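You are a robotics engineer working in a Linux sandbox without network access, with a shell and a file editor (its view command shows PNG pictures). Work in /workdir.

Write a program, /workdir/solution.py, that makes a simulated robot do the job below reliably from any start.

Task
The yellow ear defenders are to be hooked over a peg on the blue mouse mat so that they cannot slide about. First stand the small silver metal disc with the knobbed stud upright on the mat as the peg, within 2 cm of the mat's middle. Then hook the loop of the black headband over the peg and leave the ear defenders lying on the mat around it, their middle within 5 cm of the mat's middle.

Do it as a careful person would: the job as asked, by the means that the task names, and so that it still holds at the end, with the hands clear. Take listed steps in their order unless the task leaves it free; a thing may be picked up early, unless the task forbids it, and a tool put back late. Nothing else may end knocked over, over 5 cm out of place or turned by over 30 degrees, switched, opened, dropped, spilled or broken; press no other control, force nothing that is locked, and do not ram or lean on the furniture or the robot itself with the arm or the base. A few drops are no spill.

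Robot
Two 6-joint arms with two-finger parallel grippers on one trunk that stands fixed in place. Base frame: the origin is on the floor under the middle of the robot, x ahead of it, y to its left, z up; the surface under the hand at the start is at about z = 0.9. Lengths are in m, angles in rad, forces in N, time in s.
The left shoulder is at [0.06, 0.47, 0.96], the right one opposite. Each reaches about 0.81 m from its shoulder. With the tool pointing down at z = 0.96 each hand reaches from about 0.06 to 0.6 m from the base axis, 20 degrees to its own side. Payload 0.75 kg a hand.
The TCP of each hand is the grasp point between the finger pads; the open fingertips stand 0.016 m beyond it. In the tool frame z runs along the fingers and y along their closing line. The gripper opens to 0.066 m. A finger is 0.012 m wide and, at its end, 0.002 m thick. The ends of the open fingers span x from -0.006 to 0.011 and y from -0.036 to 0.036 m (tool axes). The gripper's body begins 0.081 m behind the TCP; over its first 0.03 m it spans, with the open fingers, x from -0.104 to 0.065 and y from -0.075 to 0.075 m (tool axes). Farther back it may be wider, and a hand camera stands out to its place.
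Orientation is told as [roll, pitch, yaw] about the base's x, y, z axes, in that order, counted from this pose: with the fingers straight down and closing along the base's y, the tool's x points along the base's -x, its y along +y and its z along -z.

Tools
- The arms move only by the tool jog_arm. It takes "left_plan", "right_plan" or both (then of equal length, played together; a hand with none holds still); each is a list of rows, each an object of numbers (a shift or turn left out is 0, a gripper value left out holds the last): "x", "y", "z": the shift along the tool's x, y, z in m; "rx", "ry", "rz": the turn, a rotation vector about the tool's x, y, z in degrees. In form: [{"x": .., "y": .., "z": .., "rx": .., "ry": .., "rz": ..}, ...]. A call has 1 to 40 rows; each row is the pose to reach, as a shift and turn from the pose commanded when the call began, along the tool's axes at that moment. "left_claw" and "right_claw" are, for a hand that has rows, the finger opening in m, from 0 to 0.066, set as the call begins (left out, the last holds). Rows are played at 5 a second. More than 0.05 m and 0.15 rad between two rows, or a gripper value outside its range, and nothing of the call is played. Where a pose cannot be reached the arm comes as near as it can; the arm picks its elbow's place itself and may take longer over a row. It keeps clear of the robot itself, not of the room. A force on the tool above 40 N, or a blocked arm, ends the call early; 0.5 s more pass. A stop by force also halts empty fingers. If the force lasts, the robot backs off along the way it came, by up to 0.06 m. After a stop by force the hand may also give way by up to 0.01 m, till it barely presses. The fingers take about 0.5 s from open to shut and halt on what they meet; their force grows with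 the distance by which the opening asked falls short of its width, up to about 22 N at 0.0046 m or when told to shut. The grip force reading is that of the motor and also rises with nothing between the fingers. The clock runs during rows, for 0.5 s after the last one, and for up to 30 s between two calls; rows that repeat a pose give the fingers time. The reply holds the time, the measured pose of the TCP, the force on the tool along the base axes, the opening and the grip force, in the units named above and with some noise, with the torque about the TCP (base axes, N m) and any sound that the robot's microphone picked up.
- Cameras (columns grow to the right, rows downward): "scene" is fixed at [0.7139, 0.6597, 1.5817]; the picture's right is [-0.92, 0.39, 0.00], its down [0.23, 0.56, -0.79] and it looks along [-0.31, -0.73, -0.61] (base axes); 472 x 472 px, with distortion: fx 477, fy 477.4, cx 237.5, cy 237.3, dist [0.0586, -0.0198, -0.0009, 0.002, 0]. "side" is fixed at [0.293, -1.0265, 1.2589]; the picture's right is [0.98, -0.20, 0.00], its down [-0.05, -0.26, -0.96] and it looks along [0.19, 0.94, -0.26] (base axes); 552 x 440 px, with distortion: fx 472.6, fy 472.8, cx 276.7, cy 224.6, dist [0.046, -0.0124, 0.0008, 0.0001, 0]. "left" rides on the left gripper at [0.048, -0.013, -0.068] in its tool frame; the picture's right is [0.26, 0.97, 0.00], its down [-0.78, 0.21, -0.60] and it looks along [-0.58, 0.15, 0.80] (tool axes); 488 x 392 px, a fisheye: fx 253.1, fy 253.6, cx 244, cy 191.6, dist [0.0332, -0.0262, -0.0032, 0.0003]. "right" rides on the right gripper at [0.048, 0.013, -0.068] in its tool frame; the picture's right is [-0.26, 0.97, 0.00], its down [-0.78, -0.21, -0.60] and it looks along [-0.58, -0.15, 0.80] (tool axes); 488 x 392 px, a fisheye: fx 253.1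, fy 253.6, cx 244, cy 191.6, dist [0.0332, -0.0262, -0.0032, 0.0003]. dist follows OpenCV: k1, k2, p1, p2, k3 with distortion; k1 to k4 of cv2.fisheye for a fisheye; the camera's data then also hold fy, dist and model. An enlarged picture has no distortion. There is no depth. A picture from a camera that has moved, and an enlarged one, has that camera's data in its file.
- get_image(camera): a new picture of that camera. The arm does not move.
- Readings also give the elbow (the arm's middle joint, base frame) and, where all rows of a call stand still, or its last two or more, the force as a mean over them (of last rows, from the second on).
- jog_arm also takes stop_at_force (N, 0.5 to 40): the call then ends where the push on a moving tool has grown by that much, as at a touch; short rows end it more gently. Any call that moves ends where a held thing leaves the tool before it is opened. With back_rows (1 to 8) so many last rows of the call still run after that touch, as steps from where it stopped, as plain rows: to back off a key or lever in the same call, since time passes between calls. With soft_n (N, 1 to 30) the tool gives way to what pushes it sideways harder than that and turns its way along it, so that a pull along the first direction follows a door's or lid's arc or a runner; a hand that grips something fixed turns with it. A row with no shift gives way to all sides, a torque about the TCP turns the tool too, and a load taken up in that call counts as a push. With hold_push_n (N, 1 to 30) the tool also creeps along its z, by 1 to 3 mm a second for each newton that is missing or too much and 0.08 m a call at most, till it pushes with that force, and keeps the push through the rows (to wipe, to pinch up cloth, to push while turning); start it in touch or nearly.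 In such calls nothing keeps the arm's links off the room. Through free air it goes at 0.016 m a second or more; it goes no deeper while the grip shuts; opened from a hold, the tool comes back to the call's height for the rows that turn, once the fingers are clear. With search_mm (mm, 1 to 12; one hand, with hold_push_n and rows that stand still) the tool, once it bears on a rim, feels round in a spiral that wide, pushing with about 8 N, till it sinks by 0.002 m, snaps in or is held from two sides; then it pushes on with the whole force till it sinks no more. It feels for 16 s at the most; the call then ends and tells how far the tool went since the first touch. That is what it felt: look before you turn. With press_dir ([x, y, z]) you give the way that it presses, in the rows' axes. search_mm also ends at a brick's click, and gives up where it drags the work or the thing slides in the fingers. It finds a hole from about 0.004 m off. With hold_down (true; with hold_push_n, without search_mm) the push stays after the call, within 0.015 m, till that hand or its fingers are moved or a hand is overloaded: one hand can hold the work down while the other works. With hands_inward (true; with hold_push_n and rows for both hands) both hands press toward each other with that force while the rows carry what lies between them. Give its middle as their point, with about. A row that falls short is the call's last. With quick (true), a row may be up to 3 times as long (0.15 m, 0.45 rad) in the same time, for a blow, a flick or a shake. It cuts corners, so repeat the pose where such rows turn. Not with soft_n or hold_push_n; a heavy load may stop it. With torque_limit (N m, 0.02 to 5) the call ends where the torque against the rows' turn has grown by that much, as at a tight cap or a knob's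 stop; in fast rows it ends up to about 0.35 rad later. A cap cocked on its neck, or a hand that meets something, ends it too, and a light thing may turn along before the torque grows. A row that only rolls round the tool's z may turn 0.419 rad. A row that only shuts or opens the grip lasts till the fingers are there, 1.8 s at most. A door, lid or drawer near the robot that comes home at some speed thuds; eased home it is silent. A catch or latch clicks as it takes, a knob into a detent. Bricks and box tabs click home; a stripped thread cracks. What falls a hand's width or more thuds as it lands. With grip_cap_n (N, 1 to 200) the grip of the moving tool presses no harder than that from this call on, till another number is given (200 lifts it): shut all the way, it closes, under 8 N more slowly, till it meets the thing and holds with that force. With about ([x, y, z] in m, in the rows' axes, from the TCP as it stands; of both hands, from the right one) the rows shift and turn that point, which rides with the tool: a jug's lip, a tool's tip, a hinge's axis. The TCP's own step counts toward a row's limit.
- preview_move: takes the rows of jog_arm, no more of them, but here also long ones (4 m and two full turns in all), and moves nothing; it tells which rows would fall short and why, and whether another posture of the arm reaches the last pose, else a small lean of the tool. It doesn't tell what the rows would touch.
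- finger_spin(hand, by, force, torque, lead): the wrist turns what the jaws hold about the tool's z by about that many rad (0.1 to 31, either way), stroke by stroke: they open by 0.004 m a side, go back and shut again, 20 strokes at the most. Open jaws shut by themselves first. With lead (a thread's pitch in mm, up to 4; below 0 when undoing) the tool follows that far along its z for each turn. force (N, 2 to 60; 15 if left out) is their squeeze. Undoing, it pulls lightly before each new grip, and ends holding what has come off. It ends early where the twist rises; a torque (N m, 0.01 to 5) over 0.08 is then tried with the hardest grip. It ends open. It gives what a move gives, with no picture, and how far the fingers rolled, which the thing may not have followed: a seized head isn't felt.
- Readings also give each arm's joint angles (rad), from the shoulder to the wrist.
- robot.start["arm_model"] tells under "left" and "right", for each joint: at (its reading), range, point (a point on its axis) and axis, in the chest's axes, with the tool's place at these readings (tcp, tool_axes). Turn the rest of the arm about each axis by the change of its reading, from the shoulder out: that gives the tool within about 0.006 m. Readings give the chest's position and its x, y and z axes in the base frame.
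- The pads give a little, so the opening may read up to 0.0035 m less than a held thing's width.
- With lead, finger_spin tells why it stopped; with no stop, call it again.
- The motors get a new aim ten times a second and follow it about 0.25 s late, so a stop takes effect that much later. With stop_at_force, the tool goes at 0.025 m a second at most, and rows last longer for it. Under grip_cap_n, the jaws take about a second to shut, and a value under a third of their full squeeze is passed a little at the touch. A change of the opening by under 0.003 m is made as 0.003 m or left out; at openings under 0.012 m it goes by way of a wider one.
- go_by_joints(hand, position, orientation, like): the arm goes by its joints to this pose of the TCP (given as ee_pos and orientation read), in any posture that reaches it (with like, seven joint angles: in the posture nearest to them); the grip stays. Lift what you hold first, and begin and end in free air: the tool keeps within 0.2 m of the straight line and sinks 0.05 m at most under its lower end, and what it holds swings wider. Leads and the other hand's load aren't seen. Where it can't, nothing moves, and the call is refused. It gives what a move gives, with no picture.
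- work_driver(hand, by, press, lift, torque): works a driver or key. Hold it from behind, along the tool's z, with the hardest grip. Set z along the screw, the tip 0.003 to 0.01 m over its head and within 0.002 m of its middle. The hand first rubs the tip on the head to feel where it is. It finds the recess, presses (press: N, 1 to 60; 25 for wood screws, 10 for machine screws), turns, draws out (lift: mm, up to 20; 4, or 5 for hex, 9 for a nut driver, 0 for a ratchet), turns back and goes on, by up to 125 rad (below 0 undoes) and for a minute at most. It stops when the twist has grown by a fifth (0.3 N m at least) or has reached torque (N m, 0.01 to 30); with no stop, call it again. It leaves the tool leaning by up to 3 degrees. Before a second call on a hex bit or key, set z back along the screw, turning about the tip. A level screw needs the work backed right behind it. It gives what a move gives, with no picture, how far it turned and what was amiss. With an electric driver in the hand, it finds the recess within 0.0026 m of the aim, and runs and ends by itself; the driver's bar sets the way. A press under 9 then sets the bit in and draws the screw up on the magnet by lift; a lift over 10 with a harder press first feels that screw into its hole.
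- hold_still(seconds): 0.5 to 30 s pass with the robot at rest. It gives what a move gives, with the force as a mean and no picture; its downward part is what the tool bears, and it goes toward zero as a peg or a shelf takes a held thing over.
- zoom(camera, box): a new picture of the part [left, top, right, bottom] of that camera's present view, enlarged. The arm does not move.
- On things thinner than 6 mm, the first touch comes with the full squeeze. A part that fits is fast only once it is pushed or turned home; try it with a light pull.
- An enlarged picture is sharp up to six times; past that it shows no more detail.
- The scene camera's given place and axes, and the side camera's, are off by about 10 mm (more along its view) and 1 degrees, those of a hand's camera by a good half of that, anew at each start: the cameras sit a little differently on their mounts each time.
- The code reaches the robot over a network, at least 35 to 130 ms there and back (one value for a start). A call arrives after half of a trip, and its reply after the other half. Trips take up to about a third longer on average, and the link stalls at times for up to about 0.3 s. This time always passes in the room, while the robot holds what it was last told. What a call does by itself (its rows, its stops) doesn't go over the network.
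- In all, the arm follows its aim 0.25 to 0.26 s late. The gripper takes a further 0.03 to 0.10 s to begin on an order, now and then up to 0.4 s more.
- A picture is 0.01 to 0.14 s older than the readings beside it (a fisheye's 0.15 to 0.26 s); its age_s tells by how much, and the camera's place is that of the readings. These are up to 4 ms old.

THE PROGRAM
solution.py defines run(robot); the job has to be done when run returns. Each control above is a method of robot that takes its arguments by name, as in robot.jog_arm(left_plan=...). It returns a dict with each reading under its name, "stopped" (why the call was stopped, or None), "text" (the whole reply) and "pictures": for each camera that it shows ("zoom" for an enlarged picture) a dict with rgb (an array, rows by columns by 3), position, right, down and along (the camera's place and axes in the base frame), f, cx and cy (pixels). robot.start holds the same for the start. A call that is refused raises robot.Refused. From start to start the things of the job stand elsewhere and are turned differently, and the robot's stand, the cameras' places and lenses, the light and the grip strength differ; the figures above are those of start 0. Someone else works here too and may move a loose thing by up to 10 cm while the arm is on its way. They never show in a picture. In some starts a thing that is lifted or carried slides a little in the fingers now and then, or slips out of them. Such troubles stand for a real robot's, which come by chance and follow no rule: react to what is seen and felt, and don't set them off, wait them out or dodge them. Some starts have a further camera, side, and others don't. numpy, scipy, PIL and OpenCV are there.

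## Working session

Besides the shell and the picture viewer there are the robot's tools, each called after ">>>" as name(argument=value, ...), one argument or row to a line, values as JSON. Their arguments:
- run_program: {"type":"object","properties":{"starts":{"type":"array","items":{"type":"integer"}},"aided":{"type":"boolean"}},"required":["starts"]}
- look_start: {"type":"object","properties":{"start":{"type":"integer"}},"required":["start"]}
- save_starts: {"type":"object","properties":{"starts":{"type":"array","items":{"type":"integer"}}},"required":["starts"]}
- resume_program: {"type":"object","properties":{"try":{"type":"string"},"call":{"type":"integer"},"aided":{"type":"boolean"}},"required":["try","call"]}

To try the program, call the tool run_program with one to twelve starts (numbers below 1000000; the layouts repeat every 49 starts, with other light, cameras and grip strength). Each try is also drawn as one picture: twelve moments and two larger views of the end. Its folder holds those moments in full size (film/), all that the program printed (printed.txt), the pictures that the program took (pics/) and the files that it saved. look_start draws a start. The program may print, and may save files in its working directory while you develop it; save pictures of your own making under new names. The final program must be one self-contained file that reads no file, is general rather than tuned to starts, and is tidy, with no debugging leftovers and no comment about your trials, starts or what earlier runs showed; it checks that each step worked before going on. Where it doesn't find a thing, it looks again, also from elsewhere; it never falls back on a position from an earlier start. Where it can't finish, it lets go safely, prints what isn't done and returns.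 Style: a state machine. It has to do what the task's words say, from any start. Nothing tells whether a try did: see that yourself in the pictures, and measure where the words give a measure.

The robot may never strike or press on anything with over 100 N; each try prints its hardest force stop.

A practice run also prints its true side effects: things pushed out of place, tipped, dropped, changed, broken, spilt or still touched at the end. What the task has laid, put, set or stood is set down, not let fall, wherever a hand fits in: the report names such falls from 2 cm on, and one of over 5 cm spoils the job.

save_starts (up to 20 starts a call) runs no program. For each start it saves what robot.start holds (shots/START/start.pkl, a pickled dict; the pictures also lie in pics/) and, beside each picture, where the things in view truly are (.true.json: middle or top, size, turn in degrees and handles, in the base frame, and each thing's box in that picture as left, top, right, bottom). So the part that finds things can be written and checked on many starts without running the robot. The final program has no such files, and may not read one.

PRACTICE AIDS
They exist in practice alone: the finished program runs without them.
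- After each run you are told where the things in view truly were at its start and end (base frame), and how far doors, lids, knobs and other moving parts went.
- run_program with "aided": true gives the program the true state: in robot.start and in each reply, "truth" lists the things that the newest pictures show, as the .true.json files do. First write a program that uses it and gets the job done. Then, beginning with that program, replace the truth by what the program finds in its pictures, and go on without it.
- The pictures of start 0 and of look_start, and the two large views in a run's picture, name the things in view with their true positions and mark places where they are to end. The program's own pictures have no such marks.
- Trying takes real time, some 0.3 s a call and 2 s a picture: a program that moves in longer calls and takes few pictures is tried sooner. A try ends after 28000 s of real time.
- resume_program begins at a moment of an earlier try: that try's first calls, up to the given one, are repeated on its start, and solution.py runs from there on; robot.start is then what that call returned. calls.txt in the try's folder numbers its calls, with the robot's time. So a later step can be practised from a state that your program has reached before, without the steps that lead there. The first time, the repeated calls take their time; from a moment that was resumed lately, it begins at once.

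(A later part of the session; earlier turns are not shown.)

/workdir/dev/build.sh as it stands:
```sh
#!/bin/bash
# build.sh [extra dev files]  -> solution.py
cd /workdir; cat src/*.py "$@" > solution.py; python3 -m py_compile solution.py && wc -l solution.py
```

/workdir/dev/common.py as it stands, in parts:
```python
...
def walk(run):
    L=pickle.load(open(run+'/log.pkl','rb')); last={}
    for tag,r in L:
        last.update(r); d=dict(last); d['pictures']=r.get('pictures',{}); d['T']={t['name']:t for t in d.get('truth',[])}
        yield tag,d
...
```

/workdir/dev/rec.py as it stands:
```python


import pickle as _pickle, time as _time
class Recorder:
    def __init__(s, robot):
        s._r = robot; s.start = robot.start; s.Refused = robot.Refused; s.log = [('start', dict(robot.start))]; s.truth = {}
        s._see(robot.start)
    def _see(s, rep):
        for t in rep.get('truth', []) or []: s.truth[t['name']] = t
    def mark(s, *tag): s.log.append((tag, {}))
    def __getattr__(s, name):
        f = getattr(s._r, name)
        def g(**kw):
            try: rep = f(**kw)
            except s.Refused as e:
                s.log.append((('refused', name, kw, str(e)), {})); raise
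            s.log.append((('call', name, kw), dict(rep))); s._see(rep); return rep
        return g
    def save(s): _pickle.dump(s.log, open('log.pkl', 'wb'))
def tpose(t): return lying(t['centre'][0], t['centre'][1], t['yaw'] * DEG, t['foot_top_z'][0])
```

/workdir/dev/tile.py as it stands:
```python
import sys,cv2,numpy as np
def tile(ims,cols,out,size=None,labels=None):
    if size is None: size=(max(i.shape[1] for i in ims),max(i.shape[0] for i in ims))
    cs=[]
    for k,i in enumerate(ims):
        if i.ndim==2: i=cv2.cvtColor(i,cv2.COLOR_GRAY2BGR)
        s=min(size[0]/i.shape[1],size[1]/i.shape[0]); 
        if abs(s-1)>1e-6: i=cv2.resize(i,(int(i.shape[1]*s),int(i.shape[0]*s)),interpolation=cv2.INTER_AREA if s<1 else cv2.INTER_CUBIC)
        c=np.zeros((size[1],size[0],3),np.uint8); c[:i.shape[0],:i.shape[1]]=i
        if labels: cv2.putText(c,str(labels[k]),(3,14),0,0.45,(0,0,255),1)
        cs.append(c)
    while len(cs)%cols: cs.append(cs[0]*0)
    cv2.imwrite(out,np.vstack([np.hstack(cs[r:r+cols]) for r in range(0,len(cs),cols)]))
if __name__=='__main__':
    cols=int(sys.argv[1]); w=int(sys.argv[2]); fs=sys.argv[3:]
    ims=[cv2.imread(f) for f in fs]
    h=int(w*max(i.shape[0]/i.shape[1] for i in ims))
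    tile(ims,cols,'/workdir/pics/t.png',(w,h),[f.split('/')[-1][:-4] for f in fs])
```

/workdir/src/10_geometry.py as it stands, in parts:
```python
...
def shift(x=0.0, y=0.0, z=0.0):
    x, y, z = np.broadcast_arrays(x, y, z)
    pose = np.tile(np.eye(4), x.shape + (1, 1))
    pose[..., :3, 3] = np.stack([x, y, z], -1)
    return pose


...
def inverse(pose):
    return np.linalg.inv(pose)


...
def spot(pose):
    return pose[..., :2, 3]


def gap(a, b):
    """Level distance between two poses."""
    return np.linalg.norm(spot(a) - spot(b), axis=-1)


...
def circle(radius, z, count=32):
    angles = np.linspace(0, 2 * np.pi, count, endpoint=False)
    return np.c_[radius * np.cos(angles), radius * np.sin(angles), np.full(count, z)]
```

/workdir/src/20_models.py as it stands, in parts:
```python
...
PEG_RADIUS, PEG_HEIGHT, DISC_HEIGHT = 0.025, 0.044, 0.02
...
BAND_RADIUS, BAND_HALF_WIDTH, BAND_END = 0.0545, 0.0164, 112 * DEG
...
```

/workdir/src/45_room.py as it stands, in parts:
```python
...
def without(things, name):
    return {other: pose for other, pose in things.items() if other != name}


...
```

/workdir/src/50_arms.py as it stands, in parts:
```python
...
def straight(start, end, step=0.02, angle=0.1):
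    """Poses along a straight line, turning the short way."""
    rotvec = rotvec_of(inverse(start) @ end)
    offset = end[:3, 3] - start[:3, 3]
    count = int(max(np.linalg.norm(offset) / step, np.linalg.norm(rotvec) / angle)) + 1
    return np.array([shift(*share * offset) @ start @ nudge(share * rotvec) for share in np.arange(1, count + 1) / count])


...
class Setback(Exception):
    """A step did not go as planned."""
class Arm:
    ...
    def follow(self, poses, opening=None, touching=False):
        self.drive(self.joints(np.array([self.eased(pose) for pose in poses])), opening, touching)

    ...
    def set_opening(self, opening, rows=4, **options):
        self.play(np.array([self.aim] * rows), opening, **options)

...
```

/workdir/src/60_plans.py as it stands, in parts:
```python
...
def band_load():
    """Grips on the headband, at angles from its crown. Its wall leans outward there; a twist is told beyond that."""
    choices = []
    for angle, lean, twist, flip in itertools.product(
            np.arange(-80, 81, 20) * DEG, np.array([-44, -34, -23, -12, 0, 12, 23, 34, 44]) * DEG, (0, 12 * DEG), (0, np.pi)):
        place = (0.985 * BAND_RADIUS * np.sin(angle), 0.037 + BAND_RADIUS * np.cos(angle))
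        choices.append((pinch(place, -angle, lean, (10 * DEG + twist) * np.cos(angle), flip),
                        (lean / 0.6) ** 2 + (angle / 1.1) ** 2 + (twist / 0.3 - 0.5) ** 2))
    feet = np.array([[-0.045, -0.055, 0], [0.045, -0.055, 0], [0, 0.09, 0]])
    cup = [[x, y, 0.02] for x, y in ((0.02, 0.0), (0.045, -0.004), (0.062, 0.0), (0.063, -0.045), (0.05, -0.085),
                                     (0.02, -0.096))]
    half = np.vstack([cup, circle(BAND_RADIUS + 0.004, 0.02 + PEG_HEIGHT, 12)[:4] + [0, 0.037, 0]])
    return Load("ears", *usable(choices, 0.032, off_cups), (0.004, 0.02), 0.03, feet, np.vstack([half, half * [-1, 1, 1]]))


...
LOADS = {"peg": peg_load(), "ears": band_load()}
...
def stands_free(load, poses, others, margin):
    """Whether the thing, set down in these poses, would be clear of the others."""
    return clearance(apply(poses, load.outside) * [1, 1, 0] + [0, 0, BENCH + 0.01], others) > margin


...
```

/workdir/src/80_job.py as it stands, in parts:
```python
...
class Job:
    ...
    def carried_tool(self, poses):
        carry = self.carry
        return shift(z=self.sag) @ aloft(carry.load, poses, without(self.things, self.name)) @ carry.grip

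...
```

```bash
cd /workdir && python3 dev/an.py runs/016_start57 | cut -c1-150
```

```text
c0 t0 cpu1 SURVEY None 
c4 t11 cpu6 INSPECT None mat(-10,24,0d) ears(3,-17,-2d) beaker(8,-11) peg(-12,26)
     c7 r mat(10,-3,-2d) tilt [-2.1 -2.1  0.8] rise 5
c7 t18 cpu7 LOCATE peg 
     c10 l peg(6,-15) tilt [ 0.4 -2.  -0. ] rise 1
     c10 l ears(12,-20,-1d) tilt [ 0.4 -2.  -0. ] rise 1
     c12 l beaker(6,-4) tilt [ 0.4 -2.  -0. ] rise 1
c12 t28 cpu7 PLAN peg 
c12 t28 cpu8 LOCATE peg 
     c15 r peg(9,-1) tilt [-2.1 -1.7  0.7] rise 4
     c15 r ears(14,-6,-1d) tilt [-2.1 -1.7  0.7] rise 4
c15 t36 cpu9 PLAN peg 
c15 t36 cpu10 APPROACH peg left phi -179 lean 27 tw 0 final False
     c18 l peg(4,-7) tilt [ 0.2 -0.5  0. ] rise 2
     c21 l peg(3,-5) tilt [ 0.2 -0.1  0. ] rise 1
     c23 l peg(2,-5) tilt [ 0.3  0.2 -0.1] rise 0
c23 t50 cpu10 GRASP peg 
c24 t52 cpu10 LIFT peg 
     c26 held True peg(2,-4) tilt 1/1 low 20/20 w 0.049
c26 t54 cpu10 CONVEY peg sag 0
     c28 held True peg(2,-4) tilt 1/1 low 23/22 w 0.049
c28 t60 cpu10 SET_DOWN peg sag 0
c31 t64 cpu10 LET_GO peg true low 0.9
c33 t68 cpu10 LOCATE peg 
     c35 l peg(-0,-5) tilt [-0.   0.4  0. ] rise -0
     c35 l ears(10,-13,-2d) tilt [-0.   0.4  0. ] rise -0
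c35 t71 cpu11 PLAN peg 
c35 t71 cpu12 LOCATE peg 
     c38 r peg(10,-2) tilt [-2.1 -1.7  0.7] rise 5
     c38 r ears(18,-7,-1d) tilt [-2.1 -1.7  0.7] rise 5
c38 t80 cpu12 PLAN peg 
c38 t80 cpu13 APPROACH peg right phi -178 lean 44 tw 0 final True
     c40 r peg(-1,1) tilt [-2.1 -1.1  0.6] rise 4
     c42 r peg(0,3) tilt [-2.3 -0.6  0.7] rise 4
     c44 r peg(3,6) tilt [-1.8 -1.6  0.5] rise 5
c45 t89 cpu14 GRASP peg 
c46 t91 cpu14 LIFT peg 
     c48 held True peg(5,7) tilt 4/1 low 20/21 w 0.0482
c48 t92 cpu14 CONVEY peg sag 0
     c50 held True peg(3,7) tilt 1/1 low 25/25 w 0.0482
     c50 r mat(2,5,0d) tilt [-1.8 -1.8  0.5] rise 7
c50 t98 cpu14 SET_DOWN peg sag 0
c53 t102 cpu14 LET_GO peg true low 0.904
c55 t107 cpu14 INSPECT peg mat(2,5,0d) ears(18,-7,-1d) beaker(6,-4) peg(4,7)
     c57 r mat(8,-3,-2d) tilt [-2.4 -1.9  0.7] rise 6
     c57 r peg(8,-1) tilt [-2.4 -1.9  0.7] rise 6
c57 t110 cpu15 LOCATE ears 
     c60 l ears(3,-7,-2d) tilt [ 0.5  0.3 -0.3] rise 1
c60 t117 cpu15 PLAN ears 
c60 t117 cpu16 APPROACH ears left phi -60 lean 23 tw 11 final False
     c62 l ears(-2,-3,-2d) tilt [ 0.5  0.7 -0.1] rise 2
     c65 l ears(-3,-2,-2d) tilt [0.3 1.3 0.1] rise 2
     c67 l ears(-3,-2,-2d) tilt [0.  0.9 0.1] rise 2
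c67 t126 cpu17 GRASP ears 
c68 t128 cpu17 LIFT ears 
     c71 held True ears(-3,-3,-1d) tilt 1/1 low 30/28 w 0.0119
c71 t131 cpu21 CONVEY ears sag 0
     c73 held True ears(-2,-5,-2d) tilt 3/2 low 30/29 w 0.0115
c73 t141 cpu23 SET_DOWN ears sag 0
c77 t149 cpu24 LET_GO ears true low 0.899
c79 t153 cpu24 LOCATE ears 
     c81 l ears(2,-7,-3d) tilt [-0.1  0.3  0.1] rise 2
c81 t158 cpu24 PLAN ears 
c81 t158 cpu28 APPROACH ears left phi 3 lean 0 tw 22 final False
     c83 l ears(-3,-4,-2d) tilt [ 0.9  1.6 -0.5] rise 1
     c86 l ears(-3,-2,-3d) tilt [ 0.4  1.9 -0.5] rise 0
     c88 l ears(-2,-2,-3d) tilt [-0.1  1.1 -0.2] rise 2
c89 t172 cpu29 GRASP ears 
c90 t173 cpu29 LIFT ears 
     c93 held True ears(-2,-6,-2d) tilt 3/3 low 28/28 w 0.0115
c93 t176 cpu29 CONVEY ears sag 0
     c95 held True ears(-1,-7,-1d) tilt 3/4 low 37/33 w 0.0115
c95 t182 cpu29 SET_DOWN ears sag 0
c98 t186 cpu29 LET_GO ears true low 0.899
c100 t190 cpu29 LOCATE ears 
     c103 r ears(12,-4,-2d) tilt [-2.1 -1.9  0.6] rise 6
c103 t198 cpu30 PLAN ears 
c103 t198 cpu32 APPROACH ears right phi -41 lean 32 tw 17 final True
     c105 r ears(6,2,1d) tilt [-1.9 -1.4  0.3] rise 5
     c107 r ears(4,3,1d) tilt [-1.8 -1.6  0.3] rise 4
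     c109 r ears(4,2,2d) tilt [-1.7 -1.4  0.3] rise 4
c109 t207 cpu32 GRASP ears 
c110 t209 cpu32 LIFT ears 
     c113 held True ears(9,5,2d) tilt 7/7 low 32/26 w 0.0112
c113 t211 cpu32 CONVEY ears sag 0
     c115 held True ears(11,9,1d) tilt 13/13 low 33/19 w 0.0112
     c115 r mat(6,-1,0d) tilt [-1.6 -1.7  0.3] rise 4
     c115 r peg NOT SEEN tilt [-1.6 -1.7  0.3] rise 4
     c117 held True ears(12,10,0d) tilt 14/14 low 35/20 w 0.0112
     c117 r mat(4,2,-0d) tilt [-2.1 -1.4  0.6] rise 4
     c117 r peg NOT SEEN tilt [-2.1 -1.4  0.6] rise 4
c117 t219 cpu33 SET_DOWN ears sag 0
c120 t224 cpu33 LET_GO ears true low 0.897
c122 t228 cpu33 INSPECT ears mat(4,2,-0d) ears(0,3,-1d) beaker(6,-4) peg(2,5)
     c124 r mat(9,-3,-2d) tilt [-2.3 -1.8  0.6] rise 6
     c124 r ears(8,-3,-2d) tilt [-2.3 -1.8  0.6] rise 6
     c124 r peg(9,-1) tilt [-2.3 -1.8  0.6] rise 6
c124 t231 cpu34 FINISH ears 
```

```bash
cd /workdir && cat dev/common.py dev/t_plan3.py; ls shots | wc -l; grep -h -E "^(approach|lift|convey|set_down|grasp|inspect|locate|plan|survey|drag|let_go|recover|finish)" runs/01[0-6]_*/printed.txt | sed 's/row [0-9]*/row N/' | cut -c1-90 | sort | uniq -c | sort -rn
```

```text
import sys,pickle,glob,json,os,time
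sys.path.insert(0,'/workdir/dev')
from tile import tile
for _f in sorted(glob.glob('/workdir/src/*.py')): exec(compile(open(_f).read(),_f,'exec'))
np.set_printoptions(precision=2,suppress=True,linewidth=200)
def shot(i):
    s=pickle.load(open(f'/workdir/shots/{i}/start.pkl','rb')); T={}
    for f in glob.glob(f'/workdir/shots/{i}/pics/*.true.json'):
        for t in json.load(open(f))['things']: T[t['name']]=t
    return s,T
def tpose(t): return lying(t['centre'][0],t['centre'][1],t['yaw']*DEG,t['foot_top_z'][0])
def toolpose(r,h): return make_pose(Rotation.from_euler('xyz',r[h+'_orientation']),r[h+'_ee_pos'])@turn('y',np.pi)
def bgr(pic,g=0.8,s=1):
    im=(255*(pic['rgb'][:,:,::-1]/255.)**g).astype(np.uint8)
    return cv2.resize(im,None,fx=s,fy=s,interpolation=cv2.INTER_CUBIC) if s!=1 else np.ascontiguousarray(im)
def dots(im,uv,c=(0,0,255),s=1,r=0):
    for u in uv:
        if np.all(np.abs(u)<1e4): cv2.circle(im,(int(round((u[0]+.5)*s-.5)),int(round((u[1]+.5)*s-.5))),r,c,-1)
    return im
def walk(run):
    L=pickle.load(open(run+'/log.pkl','rb')); last={}
    for tag,r in L:
        last.update(r); d=dict(last); d['pictures']=r.get('pictures',{}); d['T']={t['name']:t for t in d.get('truth',[])}
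        yield tag,d
def pics_of(run):
    out=[]; T={}
    for tag,r in walk(run):
        T.update(r['T'])
        if tag[0]=='call' and r['pictures']:
            for c,p in r['pictures'].items(): out.append((tag[2].get('camera'),c,p,r,dict(T)))
    return out
SHAPES={k:v.shape for k,v in KINDS.items()}
from t_far import *
rng=np.random.default_rng(int(sys.argv[2])); rep=int(sys.argv[3])
for i in eval(sys.argv[1]):
  for k in range(rep):
    s,th=lay(i); arms=[Arm(None,s,h) for h in SHOULDERS]
    edge=min(th['peg'][0,3]-0.025,apply(th['mat'],MAT[0].points)[:,0].min(),apply(th['ears'],LOADS['ears'].feet)[:,0].min())
    for a in arms: a.tilt=rng.normal(0,0.04,3)
    for name in ('peg','ears')[:2*(k>0)]:
        for _ in range(100):
            an=rng.uniform(0,7); r=rng.uniform(0.06,0.1); p=shift(r*np.cos(an),r*np.sin(an))@th[name]@turn('z',rng.normal(0,0.1)); P=apply(p,LOADS[name].outside)
            if clearance(P*[1,1,0]+[0,0,.91],without(th,name))>-0.005 and P[:,0].max()<0.84 and P[:,0].min()>edge-0.03: th[name]=p; break
    out='%2d'%i; t0=time.time(); n=0
    for name in('peg','ears'):
      out+=' || %.2f %.2f %4.0f'%(*spot(th[name]),yaw_of(th[name])/DEG)
      for _ in range(5):
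        c=plan_carry(arms,name,th,edge); n+=1
        if c is None: out+=' | FAIL'; break
        d=desc(c,th).split(); out+=' | '+{0.062:'CUP ',0.04:'DRAG '}.get(c.load.opening,'')+d[0]+' '+[w for w in d if w[:2]=='el'][0]+(' phi%.0f'%np.degrees(np.arctan2(c.grip[0,3],c.grip[1,3]-0.037)) if name=='ears' else ''); th[name]=c.path[-1]
        if c.final: break
      else: out+=' LOOP'
      if name=='peg': th['peg']=goal_place('peg',th)
    print(out,'%.1fs'%((time.time()-t0)/n),flush=True)
40
     24 plan: no way was found to carry the ear defenders
     16 approach: the peg has been moved
     11 convey: stopped in row N (right hand): the held thing left the tool; the commanded pose is
      3 lift: stopped in row N (right hand): the held thing left the tool; the commanded pose is n
      3 approach: the ears has been moved
      2 set_down: stopped in row N (left hand): the force on the tool passed its limit at 40 N (th
      2 convey: the goal has been moved
      2 convey: stopped in row N (left hand): the held thing left the tool; the commanded pose is 
      1 set_down: the ears did not come down
      1 set_down: stopped in row N (right hand): the held thing left the tool; the commanded pose 
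      1 convey: the right arm does not reach there
      1 approach: the ears was lost from sight
      1 approach: stopped in row N (left hand): the force on the tool passed its limit at 40 N (th
```

```bash
cd /workdir/dev && export OMP_NUM_THREADS=1; (timeout 560 python3 t_plan3.py "range(0,20)" 11 4 > /tmp/p3a.txt 2>&1 &); timeout 560 python3 t_plan3.py "range(20,40)" 12 4 > /tmp/p3b.txt 2>&1; sleep 5; cat /tmp/p3a.txt /tmp/p3b.txt | wc -l; cat /tmp/p3a.txt /tmp/p3b.txt | grep -E "FAIL|LOOP"
```

```text
128
 8 || 0.54 0.09 -125 | L el0.85 | R el1.03 || 0.70 0.36  -18 | FAIL 1.5s
```

```bash
cd /workdir && cat > dev/fault.py <<'EOF'


import os as _os
_rng = np.random.default_rng(int.from_bytes(_os.urandom(4), 'little'))
_Job = Job
class Job(_Job):
    dropped = False
    def convey(self):
        arm, load, _, path, final = self.carry
        if self.name != 'ears' or not final or self.dropped: return _Job.convey(self)
        self.dropped = True
        free = stands_free(load, path, without(self.things, self.name), 0.0)
        k0 = np.flatnonzero(free)[-1]
        k = int(_rng.integers(k0 + 1, len(path) - 1))
        tools = self.carried_tool(path[:k + 1])
        arm.follow(np.concatenate([straight(arm.pose, tools[0]), tools[1:]]))
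        print('FAULT drop, %.0f mm short' % (1000 * gap(path[k], path[-1])))
        arm.set_opening(0.03); arm.follow(straight(arm.pose, arm.pose @ shift(z=-0.04), 0.012)); arm.set_opening(0.0)
        self.carry = self.carry._replace(grip=self.carry.grip @ shift(z=-0.04))
        raise Setback('dropped')
EOF
dev/build.sh dev/fault.py dev/rec.py dev/log.py
```

```text
1579 solution.py
```

>>> run_program(
  starts=[58,59,60,61,63,64,65,67],
  aided=true,
)

```text
start 58: the program crashed; ended at 123 s after 66 calls; force stops 0; side effects: ear defenders is still touched; picture: runs/017_start58/film.png
truly, at the start (base frame, m): pull-off dolly middle [0.286, -0.126, 0.922], turned 103.0 degrees; mouse mat middle [0.513, -0.233, 0.902], turned -4.0 degrees; ear defenders middle [0.457, 0.197, 0.941], turned -25.0 degrees; gravel cup middle [0.414, 0.37, 0.955], turned 0.0 degrees; analyser bench front third drawer middle [0.419, -0.19, 0.768], slid to 0.0 (shut 0.0, open 0.38); computer mouse middle [0.55, -0.5, 0.919], turned -90.0 degrees
truly, at the end (base frame, m): pull-off dolly middle [0.514, -0.233, 0.926], turned 88.0 degrees; mouse mat middle [0.513, -0.233, 0.902], turned -4.0 degrees; ear defenders middle [0.447, -0.002, 0.979], turned 65.0 degrees; gravel cup middle [0.414, 0.37, 0.955], turned 0.0 degrees
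truly, parts that move: analyser bench front third drawer slides from 0 (shut) to 380 (open) mm: 0 at the start, 0 to 0 on the way, 0 at the end
Traceback (most recent call last):
  File "solution.py", line 1578, in run
    try: job.run()
         ~~~~~~~^^
  File "solution.py", line 1245, in run
    state = state()
  File "solution.py", line 1566, in g
    return f(*a, **k)
  File "solution.py", line 1529, in convey
    k = int(_rng.integers(k0 + 1, len(path) - 1))
            ~~~~~~~~~~~~~^^^^^^^^^^^^^^^^^^^^^^^
  File "numpy/random/_generator.pyx", line 677, in numpy.random._generator.Generator.integers
  File "numpy/random/_bounded_integers.pyx", line 1334, in numpy.random._bounded_integers._rand_int64
ValueError: low >= high

start 59: the program crashed; ended at 168 s after 88 calls; force stops 0; side effects: ear defenders is still touched; picture: runs/017_start59/film.png
truly, at the start (base frame, m): pull-off dolly middle [0.26, -0.307, 0.922], turned 26.0 degrees; mouse mat middle [0.569, -0.258, 0.902], turned 152.0 degrees; ear defenders middle [0.461, 0.063, 0.941], turned -101.0 degrees; gravel cup middle [0.45, 0.245, 0.955], turned 0.0 degrees; ink pad middle [0.41, 0.7, 0.908], turned -90.0 degrees; analyser bench front second drawer middle [0.419, 0.49, 0.768], slid to 0.0 (shut 0.0, open 0.38); computer mouse middle [0.55, -0.5, 0.919], turned -90.0 degrees; analyser bench front third drawer middle [0.419, -0.19, 0.768], slid to 0.0 (shut 0.0, open 0.38); rubber stamp middle [0.37, 0.85, 0.939], turned -90.0 degrees
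truly, at the end (base frame, m): pull-off dolly middle [0.569, -0.258, 0.926], turned 11.0 degrees; mouse mat middle [0.569, -0.258, 0.902], turned 152.0 degrees; ear defenders middle [0.361, -0.003, 0.976], turned -150.0 degrees; gravel cup middle [0.45, 0.245, 0.955], turned 0.0 degrees; ink pad middle [0.41, 0.7, 0.908], turned -90.0 degrees; computer mouse middle [0.55, -0.5, 0.919], turned -90.0 degrees
truly, parts that move: analyser bench front second drawer slides from 0 (shut) to 380 (open) mm: 0 at the start, 0 to 0 on the way, 0 at the end; analyser bench front third drawer slides from 0 (shut) to 380 (open) mm: 0 at the start, 0 to 0 on the way, 0 at the end; particle analyser catch drawer slides from 0 (shut) to 220 (open) mm: 0 at the start, 0 to 0 on the way, 0 at the end
approach: the ears has been moved
Traceback (most recent call last):
  File "solution.py", line 1578, in run
    try: job.run()
         ~~~~~~~^^
  File "solution.py", line 1245, in run
    state = state()
  File "solution.py", line 1566, in g
    return f(*a, **k)
  File "solution.py", line 1529, in convey
    k = int(_rng.integers(k0 + 1, len(path) - 1))
            ~~~~~~~~~~~~~^^^^^^^^^^^^^^^^^^^^^^^
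  File "numpy/random/_generator.pyx", line 677, in numpy.random._generator.Generator.integers
  File "numpy/random/_bounded_integers.pyx", line 1334, in numpy.random._bounded_integers._rand_int64
ValueError: low >= high

start 60: the program crashed; ended at 160 s after 88 calls; force stops 0; side effects: ear defenders is still touched; picture: runs/017_start60/film.png
truly, at the start (base frame, m): pull-off dolly middle [0.337, -0.084, 0.922], turned 172.0 degrees; mouse mat middle [0.674, -0.257, 0.902], turned 121.0 degrees; ear defenders middle [0.524, 0.12, 0.941], turned -90.0 degrees; gravel cup middle [0.557, 0.27, 0.955], turned 0.0 degrees; analyser bench front third drawer middle [0.419, -0.29, 0.768], slid to 0.0 (shut 0.0, open 0.38)
truly, at the end (base frame, m): pull-off dolly middle [0.673, -0.251, 0.926], turned 127.0 degrees; mouse mat middle [0.674, -0.257, 0.902], turned 121.0 degrees; ear defenders middle [0.402, -0.001, 0.973], turned -148.0 degrees; gravel cup middle [0.557, 0.27, 0.955], turned 0.0 degrees
truly, parts that move: analyser bench front third drawer slides from 0 (shut) to 380 (open) mm: 0 at the start, 0 to 0 on the way, 0 at the end; analyser bench front second drawer slides from 0 (shut) to 380 (open) mm: 0 at the start, 0 to 0 on the way, 0 at the end; particle analyser catch drawer slides from 0 (shut) to 220 (open) mm: 0 at the start, 0 to 0 on the way, 0 at the end
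approach: the peg has been moved
convey: stopped in row 11 (right hand): the held thing left the tool; the commanded pose is now the measured one
Traceback (most recent call last):
  File "solution.py", line 1578, in run
    try: job.run()
         ~~~~~~~^^
  File "solution.py", line 1245, in run
    state = state()
  File "solution.py", line 1566, in g
    return f(*a, **k)
  File "solution.py", line 1529, in convey
    k = int(_rng.integers(k0 + 1, len(path) - 1))
            ~~~~~~~~~~~~~^^^^^^^^^^^^^^^^^^^^^^^
  File "numpy/random/_generator.pyx", line 677, in numpy.random._generator.Generator.integers
  File "numpy/random/_bounded_integers.pyx", line 1334, in numpy.random._bounded_integers._rand_int64
ValueError: low >= high

start 61: the program crashed; ended at 157 s after 79 calls; force stops 0; side effects: ear defenders is still touched; picture: runs/017_start61/film.png
truly, at the start (base frame, m): pull-off dolly middle [0.427, 0.116, 0.922], turned -173.0 degrees; mouse mat middle [0.482, -0.118, 0.902], turned 151.0 degrees; ear defenders middle [0.485, 0.289, 0.941], turned 164.0 degrees; gravel cup middle [0.45, 0.461, 0.955], turned 0.0 degrees; analyser bench front third drawer middle [0.419, -0.19, 0.768], slid to 0.0 (shut 0.0, open 0.38)
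truly, at the end (base frame, m): pull-off dolly middle [0.481, -0.117, 0.926], turned -160.0 degrees; mouse mat middle [0.482, -0.118, 0.902], turned 151.0 degrees; ear defenders middle [0.399, 0.091, 0.979], turned 120.0 degrees; gravel cup middle [0.45, 0.461, 0.955], turned 0.0 degrees; ink pad middle [0.41, 0.7, 0.908], turned -90.0 degrees
truly, parts that move: analyser bench front third drawer slides from 0 (shut) to 380 (open) mm: 0 at the start, 0 to 0 on the way, 0 at the end
approach: the ears was lost from sight
Traceback (most recent call last):
  File "solution.py", line 1578, in run
    try: job.run()
         ~~~~~~~^^
  File "solution.py", line 1245, in run
    state = state()
  File "solution.py", line 1566, in g
    return f(*a, **k)
  File "solution.py", line 1529, in convey
    k = int(_rng.integers(k0 + 1, len(path) - 1))
            ~~~~~~~~~~~~~^^^^^^^^^^^^^^^^^^^^^^^
  File "numpy/random/_generator.pyx", line 677, in numpy.random._generator.Generator.integers
  File "numpy/random/_bounded_integers.pyx", line 1334, in numpy.random._bounded_integers._rand_int64
ValueError: low >= high

start 63: the program crashed; ended at 100 s after 50 calls; force stops 0; side effects: ear defenders is still touched; picture: runs/017_start63/film.png
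truly, at the start (base frame, m): pull-off dolly middle [0.297, 0.083, 0.922], turned -132.0 degrees; mouse mat middle [0.468, 0.004, 0.902], turned -88.0 degrees; ear defenders middle [0.568, 0.298, 0.941], turned -22.0 degrees; gravel cup middle [0.45, 0.536, 0.955], turned 0.0 degrees; computer mouse middle [0.55, -0.2, 0.919], turned -90.0 degrees; analyser bench front third drawer middle [0.419, 0.11, 0.768], slid to 0.0 (shut 0.0, open 0.38)
truly, at the end (base frame, m): pull-off dolly middle [0.466, 0.002, 0.926], turned -130.0 degrees; mouse mat middle [0.468, 0.004, 0.902], turned -88.0 degrees; ear defenders middle [0.567, 0.3, 0.969], turned -21.0 degrees; gravel cup middle [0.45, 0.536, 0.955], turned 0.0 degrees; computer mouse middle [0.55, -0.2, 0.919], turned -90.0 degrees; particle analyser start button middle [0.799, -0.474, 1.19], slid to -0.0 (shut 0.0, open 0.004)
truly, parts that move: analyser bench front third drawer slides from 0 (shut) to 380 (open) mm: 0 at the start, 0 to 0 on the way, 0 at the end; particle analyser start button slides from 0 (shut) to 4 (open) mm: -0 at the start, -0 to -0 on the way, -0 at the end; analyser bench front fourth drawer slides from 0 (shut) to 380 (open) mm: 0 at the start, 0 to 0 on the way, 0 at the end
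approach: the peg has been moved
Traceback (most recent call last):
  File "solution.py", line 1578, in run
    try: job.run()
         ~~~~~~~^^
  File "solution.py", line 1245, in run
    state = state()
  File "solution.py", line 1566, in g
    return f(*a, **k)
  File "solution.py", line 1529, in convey
    k = int(_rng.integers(k0 + 1, len(path) - 1))
            ~~~~~~~~~~~~~^^^^^^^^^^^^^^^^^^^^^^^
  File "numpy/random/_generator.pyx", line 677, in numpy.random._generator.Generator.integers
  File "numpy/random/_bounded_integers.pyx", line 1334, in numpy.random._bounded_integers._rand_int64
ValueError: low >= high

start 64: the program crashed; ended at 111 s after 60 calls; force stops 0; side effects: ear defenders is still touched; picture: runs/017_start64/film.png
truly, at the start (base frame, m): pull-off dolly middle [0.281, -0.171, 0.922], turned 138.0 degrees; mouse mat middle [0.583, -0.283, 0.902], turned 159.0 degrees; ear defenders middle [0.426, 0.002, 0.941], turned 165.0 degrees; gravel cup middle [0.45, 0.247, 0.955], turned 0.0 degrees; computer mouse middle [0.55, -0.5, 0.919], turned -90.0 degrees; analyser bench front third drawer middle [0.419, -0.19, 0.768], slid to 0.0 (shut 0.0, open 0.38)
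truly, at the end (base frame, m): pull-off dolly middle [0.584, -0.282, 0.926], turned 126.0 degrees; mouse mat middle [0.583, -0.283, 0.902], turned 159.0 degrees; ear defenders middle [0.43, 0.001, 0.97], turned 162.0 degrees; gravel cup middle [0.45, 0.247, 0.955], turned 0.0 degrees; ink pad middle [0.41, 0.7, 0.908], turned -90.0 degrees; computer mouse middle [0.55, -0.5, 0.919], turned -90.0 degrees
truly, parts that move: analyser bench front third drawer slides from 0 (shut) to 380 (open) mm: 0 at the start, 0 to 0 on the way, 0 at the end; analyser bench front second drawer slides from 0 (shut) to 380 (open) mm: 0 at the start, 0 to 0 on the way, 0 at the end; particle analyser catch drawer slides from 0 (shut) to 220 (open) mm: 0 at the start, 0 to 0 on the way, 0 at the end
lift: stopped in row 4 (right hand): the held thing left the tool; the commanded pose is now the measured one
Traceback (most recent call last):
  File "solution.py", line 1578, in run
    try: job.run()
         ~~~~~~~^^
  File "solution.py", line 1245, in run
    state = state()
  File "solution.py", line 1566, in g
    return f(*a, **k)
  File "solution.py", line 1529, in convey
    k = int(_rng.integers(k0 + 1, len(path) - 1))
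            ~~~~~~~~~~~~~^^^^^^^^^^^^^^^^^^^^^^^
  File "numpy/random/_generator.pyx", line 677, in numpy.random._generator.Generator.integers
  File "numpy/random/_bounded_integers.pyx", line 1334, in numpy.random._bounded_integers._rand_int64
ValueError: low >= high

start 65: the program crashed; ended at 110 s after 62 calls; force stops 0; side effects: ear defenders is still touched; picture: runs/017_start65/film.png
truly, at the start (base frame, m): pull-off dolly middle [0.27, -0.23, 0.922], turned 11.0 degrees; mouse mat middle [0.423, -0.202, 0.902], turned 88.0 degrees; ear defenders middle [0.35, 0.089, 0.941], turned 19.0 degrees; gravel cup middle [0.45, 0.277, 0.955], turned 0.0 degrees; ink pad middle [0.41, 0.7, 0.908], turned -90.0 degrees; analyser bench front second drawer middle [0.419, 0.49, 0.768], slid to 0.0 (shut 0.0, open 0.38); analyser bench front third drawer middle [0.419, -0.19, 0.768], slid to 0.0 (shut 0.0, open 0.38); rubber stamp middle [0.37, 0.85, 0.939], turned -90.0 degrees
truly, at the end (base frame, m): pull-off dolly middle [0.423, -0.2, 0.926], turned 4.0 degrees; mouse mat middle [0.423, -0.202, 0.902], turned 88.0 degrees; ear defenders middle [0.346, 0.085, 0.962], turned 20.0 degrees; gravel cup middle [0.45, 0.277, 0.955], turned 0.0 degrees; ink pad middle [0.41, 0.7, 0.908], turned -90.0 degrees; analyser bench front second drawer middle [0.419, 0.49, 0.768], slid to 0.0 (shut 0.0, open 0.38)
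truly, parts that move: analyser bench front second drawer slides from 0 (shut) to 380 (open) mm: 0 at the start, 0 to 0 on the way, 0 at the end; analyser bench front third drawer slides from 0 (shut) to 380 (open) mm: 0 at the start, 0 to 0 on the way, 0 at the end
convey: stopped in row 5 (right hand): the held thing left the tool; the commanded pose is now the measured one
Traceback (most recent call last):
  File "solution.py", line 1578, in run
    try: job.run()
         ~~~~~~~^^
  File "solution.py", line 1245, in run
    state = state()
  File "solution.py", line 1566, in g
    return f(*a, **k)
  File "solution.py", line 1529, in convey
    k = int(_rng.integers(k0 + 1, len(path) - 1))
            ~~~~~~~~~~~~~^^^^^^^^^^^^^^^^^^^^^^^
  File "numpy/random/_generator.pyx", line 677, in numpy.random._generator.Generator.integers
  File "numpy/random/_bounded_integers.pyx", line 1334, in numpy.random._bounded_integers._rand_int64
ValueError: low >= high

start 67: the program crashed; ended at 85 s after 46 calls; force stops 0; side effects: ear defenders is still touched; picture: runs/017_start67/film.png
truly, at the start (base frame, m): pull-off dolly middle [0.283, -0.137, 0.922], turned -32.0 degrees; mouse mat middle [0.399, -0.294, 0.902], turned -6.0 degrees; ear defenders middle [0.481, 0.02, 0.941], turned -140.0 degrees; gravel cup middle [0.494, 0.32, 0.955], turned 0.0 degrees; ink pad middle [0.41, 0.65, 0.908], turned -90.0 degrees; rubber stamp middle [0.37, 0.8, 0.939], turned -90.0 degrees; computer mouse middle [0.55, -0.55, 0.919], turned -90.0 degrees
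truly, at the end (base frame, m): pull-off dolly middle [0.399, -0.292, 0.926], turned -33.0 degrees; mouse mat middle [0.399, -0.294, 0.902], turned -6.0 degrees; ear defenders middle [0.48, 0.017, 0.975], turned -138.0 degrees; gravel cup middle [0.494, 0.32, 0.955], turned 0.0 degrees; ink pad middle [0.41, 0.65, 0.908], turned -90.0 degrees; rubber stamp middle [0.37, 0.8, 0.939], turned -90.0 degrees
truly, parts that move: analyser bench front third drawer slides from 0 (shut) to 380 (open) mm: 0 at the start, 0 to 0 on the way, 0 at the end
Traceback (most recent call last):
  File "solution.py", line 1578, in run
    try: job.run()
         ~~~~~~~^^
  File "solution.py", line 1245, in run
    state = state()
  File "solution.py", line 1566, in g
    return f(*a, **k)
  File "solution.py", line 1529, in convey
    k = int(_rng.integers(k0 + 1, len(path) - 1))
            ~~~~~~~~~~~~~^^^^^^^^^^^^^^^^^^^^^^^
  File "numpy/random/_generator.pyx", line 677, in numpy.random._generator.Generator.integers
  File "numpy/random/_bounded_integers.pyx", line 1334, in numpy.random._bounded_integers._rand_int64
ValueError: low >= high
```

```bash
cd /workdir && cat > dev/t_free.py <<'EOF'
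import os; os.chdir('/workdir')
from common import *
for run in sorted(glob.glob('runs/016_*'))+sorted(glob.glob('runs/014_*')):
    seen=[]
    for tag,r in walk(run):
        if tag[0]=='state' and tag[1]=='convey' and tag[2]=='ears' and tag[4][3]:
            th,path=tag[3],tag[4][2]; free=stands_free(LOADS['ears'],path,without(th,'ears'),0.02)
            k=np.flatnonzero(free)[-1]
            line=run[5:]+' '+''.join('.' if f else 'x' for f in free)+' peg in ears frame at stop %s'%np.round(spot(inverse(path[k])@th['peg'])*1000); seen=[]
        if tag[0]=='sight' and tag[2]==['peg'] and not tag[8]: seen.append(bool(tag[3]))
    print(line,seen)
EOF
cd dev && python3 t_free.py
```

```text
016_start28 ..........xxxxxxxxxx.xxxxx peg in ears frame at stop [-7. 45.] [False, False]
016_start38 ..........xxxxxxxxxxxxxxxx peg in ears frame at stop [-117.   21.] [False, True]
016_start39 ..........xxxxxxxxxxxxxxxx peg in ears frame at stop [109.  13.] [False, False]
016_start49 ....................xxxxxx peg in ears frame at stop [-98.  65.] [False, True]
016_start50 ..................xxxxxxxx peg in ears frame at stop [-103.   90.] [False, True]
016_start51 ................xxxxxxxxxx peg in ears frame at stop [102.  58.] [False, False]
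016_start52 .............xxxxxxxxxxxxx peg in ears frame at stop [-96.  67.] [False, False]
016_start53 ...........xxxxxxxxxxxxxxx peg in ears frame at stop [-109.   30.] [False, False]
016_start54 ...........xxxxxxxxxxxxxxx peg in ears frame at stop [111.  35.] [False, False]
016_start55 .................xxxxxxxxx peg in ears frame at stop [-101.   66.] [False, False]
016_start56 .....................xxxxx peg in ears frame at stop [-115.   83.] [True, False]
016_start57 ............xxxxxxxxxxxxxx peg in ears frame at stop [103.  25.] [False, False]
014_start12 ........xxxxxxxxxxxxxxxxxx peg in ears frame at stop [-104.   44.] [False, True]
014_start13 ...........xxxxxxxxxxxxxxx peg in ears frame at stop [-78. 119.] [False, True]
014_start14 ...........xxxxxxxxxxxxxxx peg in ears frame at stop [105. -15.] [True, True]
014_start15 ..........xxxxxxxxxxxxxxxx peg in ears frame at stop [-97. 106.] [False, True]
014_start16 ................xxxxxxxxxx peg in ears frame at stop [112.  52.] [False, False]
014_start17 ........xxxxxxxxxxxxxxxxxx peg in ears frame at stop [-102.   95.] [False, True]
014_start18 ...................xxxxxxx peg in ears frame at stop [111.  77.] [False, False]
014_start19 ...................xxxxxxx peg in ears frame at stop [-112.   62.] [True, True]
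014_start20 ...........xxxxxxxxxxxxxxx peg in ears frame at stop [-106.   35.] [False, False]
014_start21 ..................xxxxxxxx peg in ears frame at stop [-107.   55.] [False, False]
014_start22 ....................xxxxxx peg in ears frame at stop [-77. 107.] [False, True]
014_start23 .................xxxxxx.xx peg in ears frame at stop [ 5. 45.] [False, False]
```

```bash
cd /workdir && python3 - <<'EOF'
p='src/60_plans.py'; s=open(p).read()
old="""    half = np.vstack([cup, circle(BAND_RADIUS + 0.004, 0.02 + PEG_HEIGHT, 12)[:4] + [0, 0.037, 0]])
"""
new="""    loop = np.vstack([circle(BAND_RADIUS + 0.004, 0.0, 12)[:4], np.zeros(3)]) + [0, 0.037, 0.02 + PEG_HEIGHT]
    half = np.vstack([cup, loop])
"""
assert old in s; open(p,'w').write(s.replace(old,new))
EOF
cd dev && python3 t_free.py | head -30 | cut -c1-100 | grep -E "start28|start23"; cd ..; sed -i 's/self.name), 0.0)/self.name), 0.005)/' dev/fault.py; dev/build.sh dev/fault.py dev/rec.py dev/log.py
```

```text
016_start28 ..........xxxxxxxxxxxxxxxx peg in ears frame at stop [-103.  117.] [False, False]
014_start23 .................xxxxxxxxx peg in ears frame at stop [ 21. 140.] [False, False]
1580 solution.py
```

>>> run_program(
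  starts=[63,64,65,67],
  aided=true,
)

```text
start 63: the program ran to its end; ended at 108 s after 59 calls; force stops 0; side effects: none; picture: runs/018_start63/film.png
truly, at the start (base frame, m): pull-off dolly middle [0.297, 0.083, 0.922], turned -132.0 degrees; mouse mat middle [0.468, 0.004, 0.902], turned -88.0 degrees; ear defenders middle [0.568, 0.298, 0.941], turned -22.0 degrees; gravel cup middle [0.45, 0.536, 0.955], turned 0.0 degrees; computer mouse middle [0.55, -0.2, 0.919], turned -90.0 degrees; analyser bench front third drawer middle [0.419, 0.11, 0.768], slid to 0.0 (shut 0.0, open 0.38)
truly, at the end (base frame, m): pull-off dolly middle [0.467, 0.002, 0.926], turned -117.0 degrees; mouse mat middle [0.468, 0.004, 0.902], turned -88.0 degrees; ear defenders middle [0.449, -0.005, 0.945], turned -67.0 degrees; gravel cup middle [0.45, 0.536, 0.955], turned 0.0 degrees; computer mouse middle [0.55, -0.2, 0.919], turned -90.0 degrees; particle analyser start button middle [0.799, -0.474, 1.19], slid to -0.0 (shut 0.0, open 0.004)
truly, parts that move: analyser bench front third drawer slides from 0 (shut) to 380 (open) mm: 0 at the start, 0 to 0 on the way, 0 at the end; particle analyser start button slides from 0 (shut) to 4 (open) mm: -0 at the start, -0 to -0 on the way, -0 at the end
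FAULT drop, 0 mm short
convey: dropped
done: the ear defenders lie on the mat, hooked over the peg

start 64: the program ran to its end; ended at 592 s after 307 calls; force stops 0; side effects: stock dolly tipped; picture: runs/018_start64/film.png
truly, at the start (base frame, m): pull-off dolly middle [0.281, -0.171, 0.922], turned 138.0 degrees; mouse mat middle [0.583, -0.283, 0.902], turned 159.0 degrees; ear defenders middle [0.426, 0.002, 0.941], turned 165.0 degrees; gravel cup middle [0.45, 0.247, 0.955], turned 0.0 degrees; computer mouse middle [0.55, -0.5, 0.919], turned -90.0 degrees; analyser bench front third drawer middle [0.419, -0.19, 0.768], slid to 0.0 (shut 0.0, open 0.38)
truly, at the end (base frame, m): pull-off dolly middle [0.571, -0.234, 0.928], turned -136.0 degrees; mouse mat middle [0.583, -0.283, 0.902], turned 159.0 degrees; ear defenders middle [0.472, -0.213, 0.944], turned -156.0 degrees; gravel cup middle [0.45, 0.247, 0.955], turned 0.0 degrees; computer mouse middle [0.55, -0.5, 0.919], turned -90.0 degrees
truly, parts that move: analyser bench front third drawer slides from 0 (shut) to 380 (open) mm: 0 at the start, 0 to 0 on the way, 0 at the end; particle analyser catch drawer slides from 0 (shut) to 220 (open) mm: 0 at the start, 0 to 0 on the way, 0 at the end; particle analyser start button slides from 0 (shut) to 4 (open) mm: -0 at the start, -0 to -0 on the way, -0 at the end; analyser bench front second drawer slides from 0 (shut) to 380 (open) mm: 0 at the start, 0 to 0 on the way, 0 at the end
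approach: the peg has been moved
convey: stopped in row 8 (right hand): the held thing left the tool; the commanded pose is now the measured one
lift: stopped in row 4 (right hand): the held thing left the tool; the commanded pose is now the measured one
FAULT drop, 51 mm short
convey: dropped
convey: the peg is gone from the middle of the mat
inspect: not seen where expected: peg
locate: not seen where expected: peg
inspect: not seen where expected: peg
locate: not seen where expected: peg
locate: not seen where expected: peg
inspect: not seen where expected: peg
locate: not seen where expected: peg
survey: not found: peg
locate: not seen where expected: peg
not done: stand the peg in the middle of the mat
not done: hook the ear defenders over the peg

start 65: the program ran to its end; ended at 200 s after 115 calls; force stops 0; side effects: none; picture: runs/018_start65/film.png
truly, at the start (base frame, m): pull-off dolly middle [0.27, -0.23, 0.922], turned 11.0 degrees; mouse mat middle [0.423, -0.202, 0.902], turned 88.0 degrees; ear defenders middle [0.35, 0.089, 0.941], turned 19.0 degrees; gravel cup middle [0.45, 0.277, 0.955], turned 0.0 degrees; ink pad middle [0.41, 0.7, 0.908], turned -90.0 degrees; analyser bench front second drawer middle [0.419, 0.49, 0.768], slid to 0.0 (shut 0.0, open 0.38); analyser bench front third drawer middle [0.419, -0.19, 0.768], slid to 0.0 (shut 0.0, open 0.38); rubber stamp middle [0.37, 0.85, 0.939], turned -90.0 degrees
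truly, at the end (base frame, m): pull-off dolly middle [0.423, -0.195, 0.926], turned 8.0 degrees; mouse mat middle [0.422, -0.2, 0.902], turned 88.0 degrees; ear defenders middle [0.401, -0.207, 0.945], turned -33.0 degrees; gravel cup middle [0.45, 0.277, 0.955], turned 0.0 degrees; computer mouse middle [0.55, -0.5, 0.919], turned -90.0 degrees; ink pad middle [0.41, 0.7, 0.908], turned -90.0 degrees
truly, parts that move: analyser bench front second drawer slides from 0 (shut) to 380 (open) mm: 0 at the start, 0 to 0 on the way, 0 at the end; analyser bench front third drawer slides from 0 (shut) to 380 (open) mm: 0 at the start, 0 to 0 on the way, 0 at the end
convey: stopped in row 12 (right hand): the held thing left the tool; the commanded pose is now the measured one
FAULT drop, 37 mm short
convey: dropped
done: the ear defenders lie on the mat, hooked over the peg

start 67: the program ran to its end; ended at 147 s after 77 calls; force stops 0; side effects: none; picture: runs/018_start67/film.png
truly, at the start (base frame, m): pull-off dolly middle [0.283, -0.137, 0.922], turned -32.0 degrees; mouse mat middle [0.399, -0.294, 0.902], turned -6.0 degrees; ear defenders middle [0.481, 0.02, 0.941], turned -140.0 degrees; gravel cup middle [0.494, 0.32, 0.955], turned 0.0 degrees; ink pad middle [0.41, 0.65, 0.908], turned -90.0 degrees; rubber stamp middle [0.37, 0.8, 0.939], turned -90.0 degrees; computer mouse middle [0.55, -0.55, 0.919], turned -90.0 degrees
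truly, at the end (base frame, m): pull-off dolly middle [0.399, -0.292, 0.926], turned -33.0 degrees; mouse mat middle [0.399, -0.294, 0.902], turned -6.0 degrees; ear defenders middle [0.365, -0.271, 0.945], turned -119.0 degrees; gravel cup middle [0.494, 0.32, 0.955], turned 0.0 degrees; computer mouse middle [0.55, -0.55, 0.919], turned -90.0 degrees; ink pad middle [0.41, 0.65, 0.908], turned -90.0 degrees; rubber stamp middle [0.37, 0.8, 0.939], turned -90.0 degrees
truly, parts that move: analyser bench front third drawer slides from 0 (shut) to 380 (open) mm: 0 at the start, 0 to 0 on the way, 0 at the end
FAULT drop, 81 mm short
convey: dropped
done: the ear defenders lie on the mat, hooked over the peg
```

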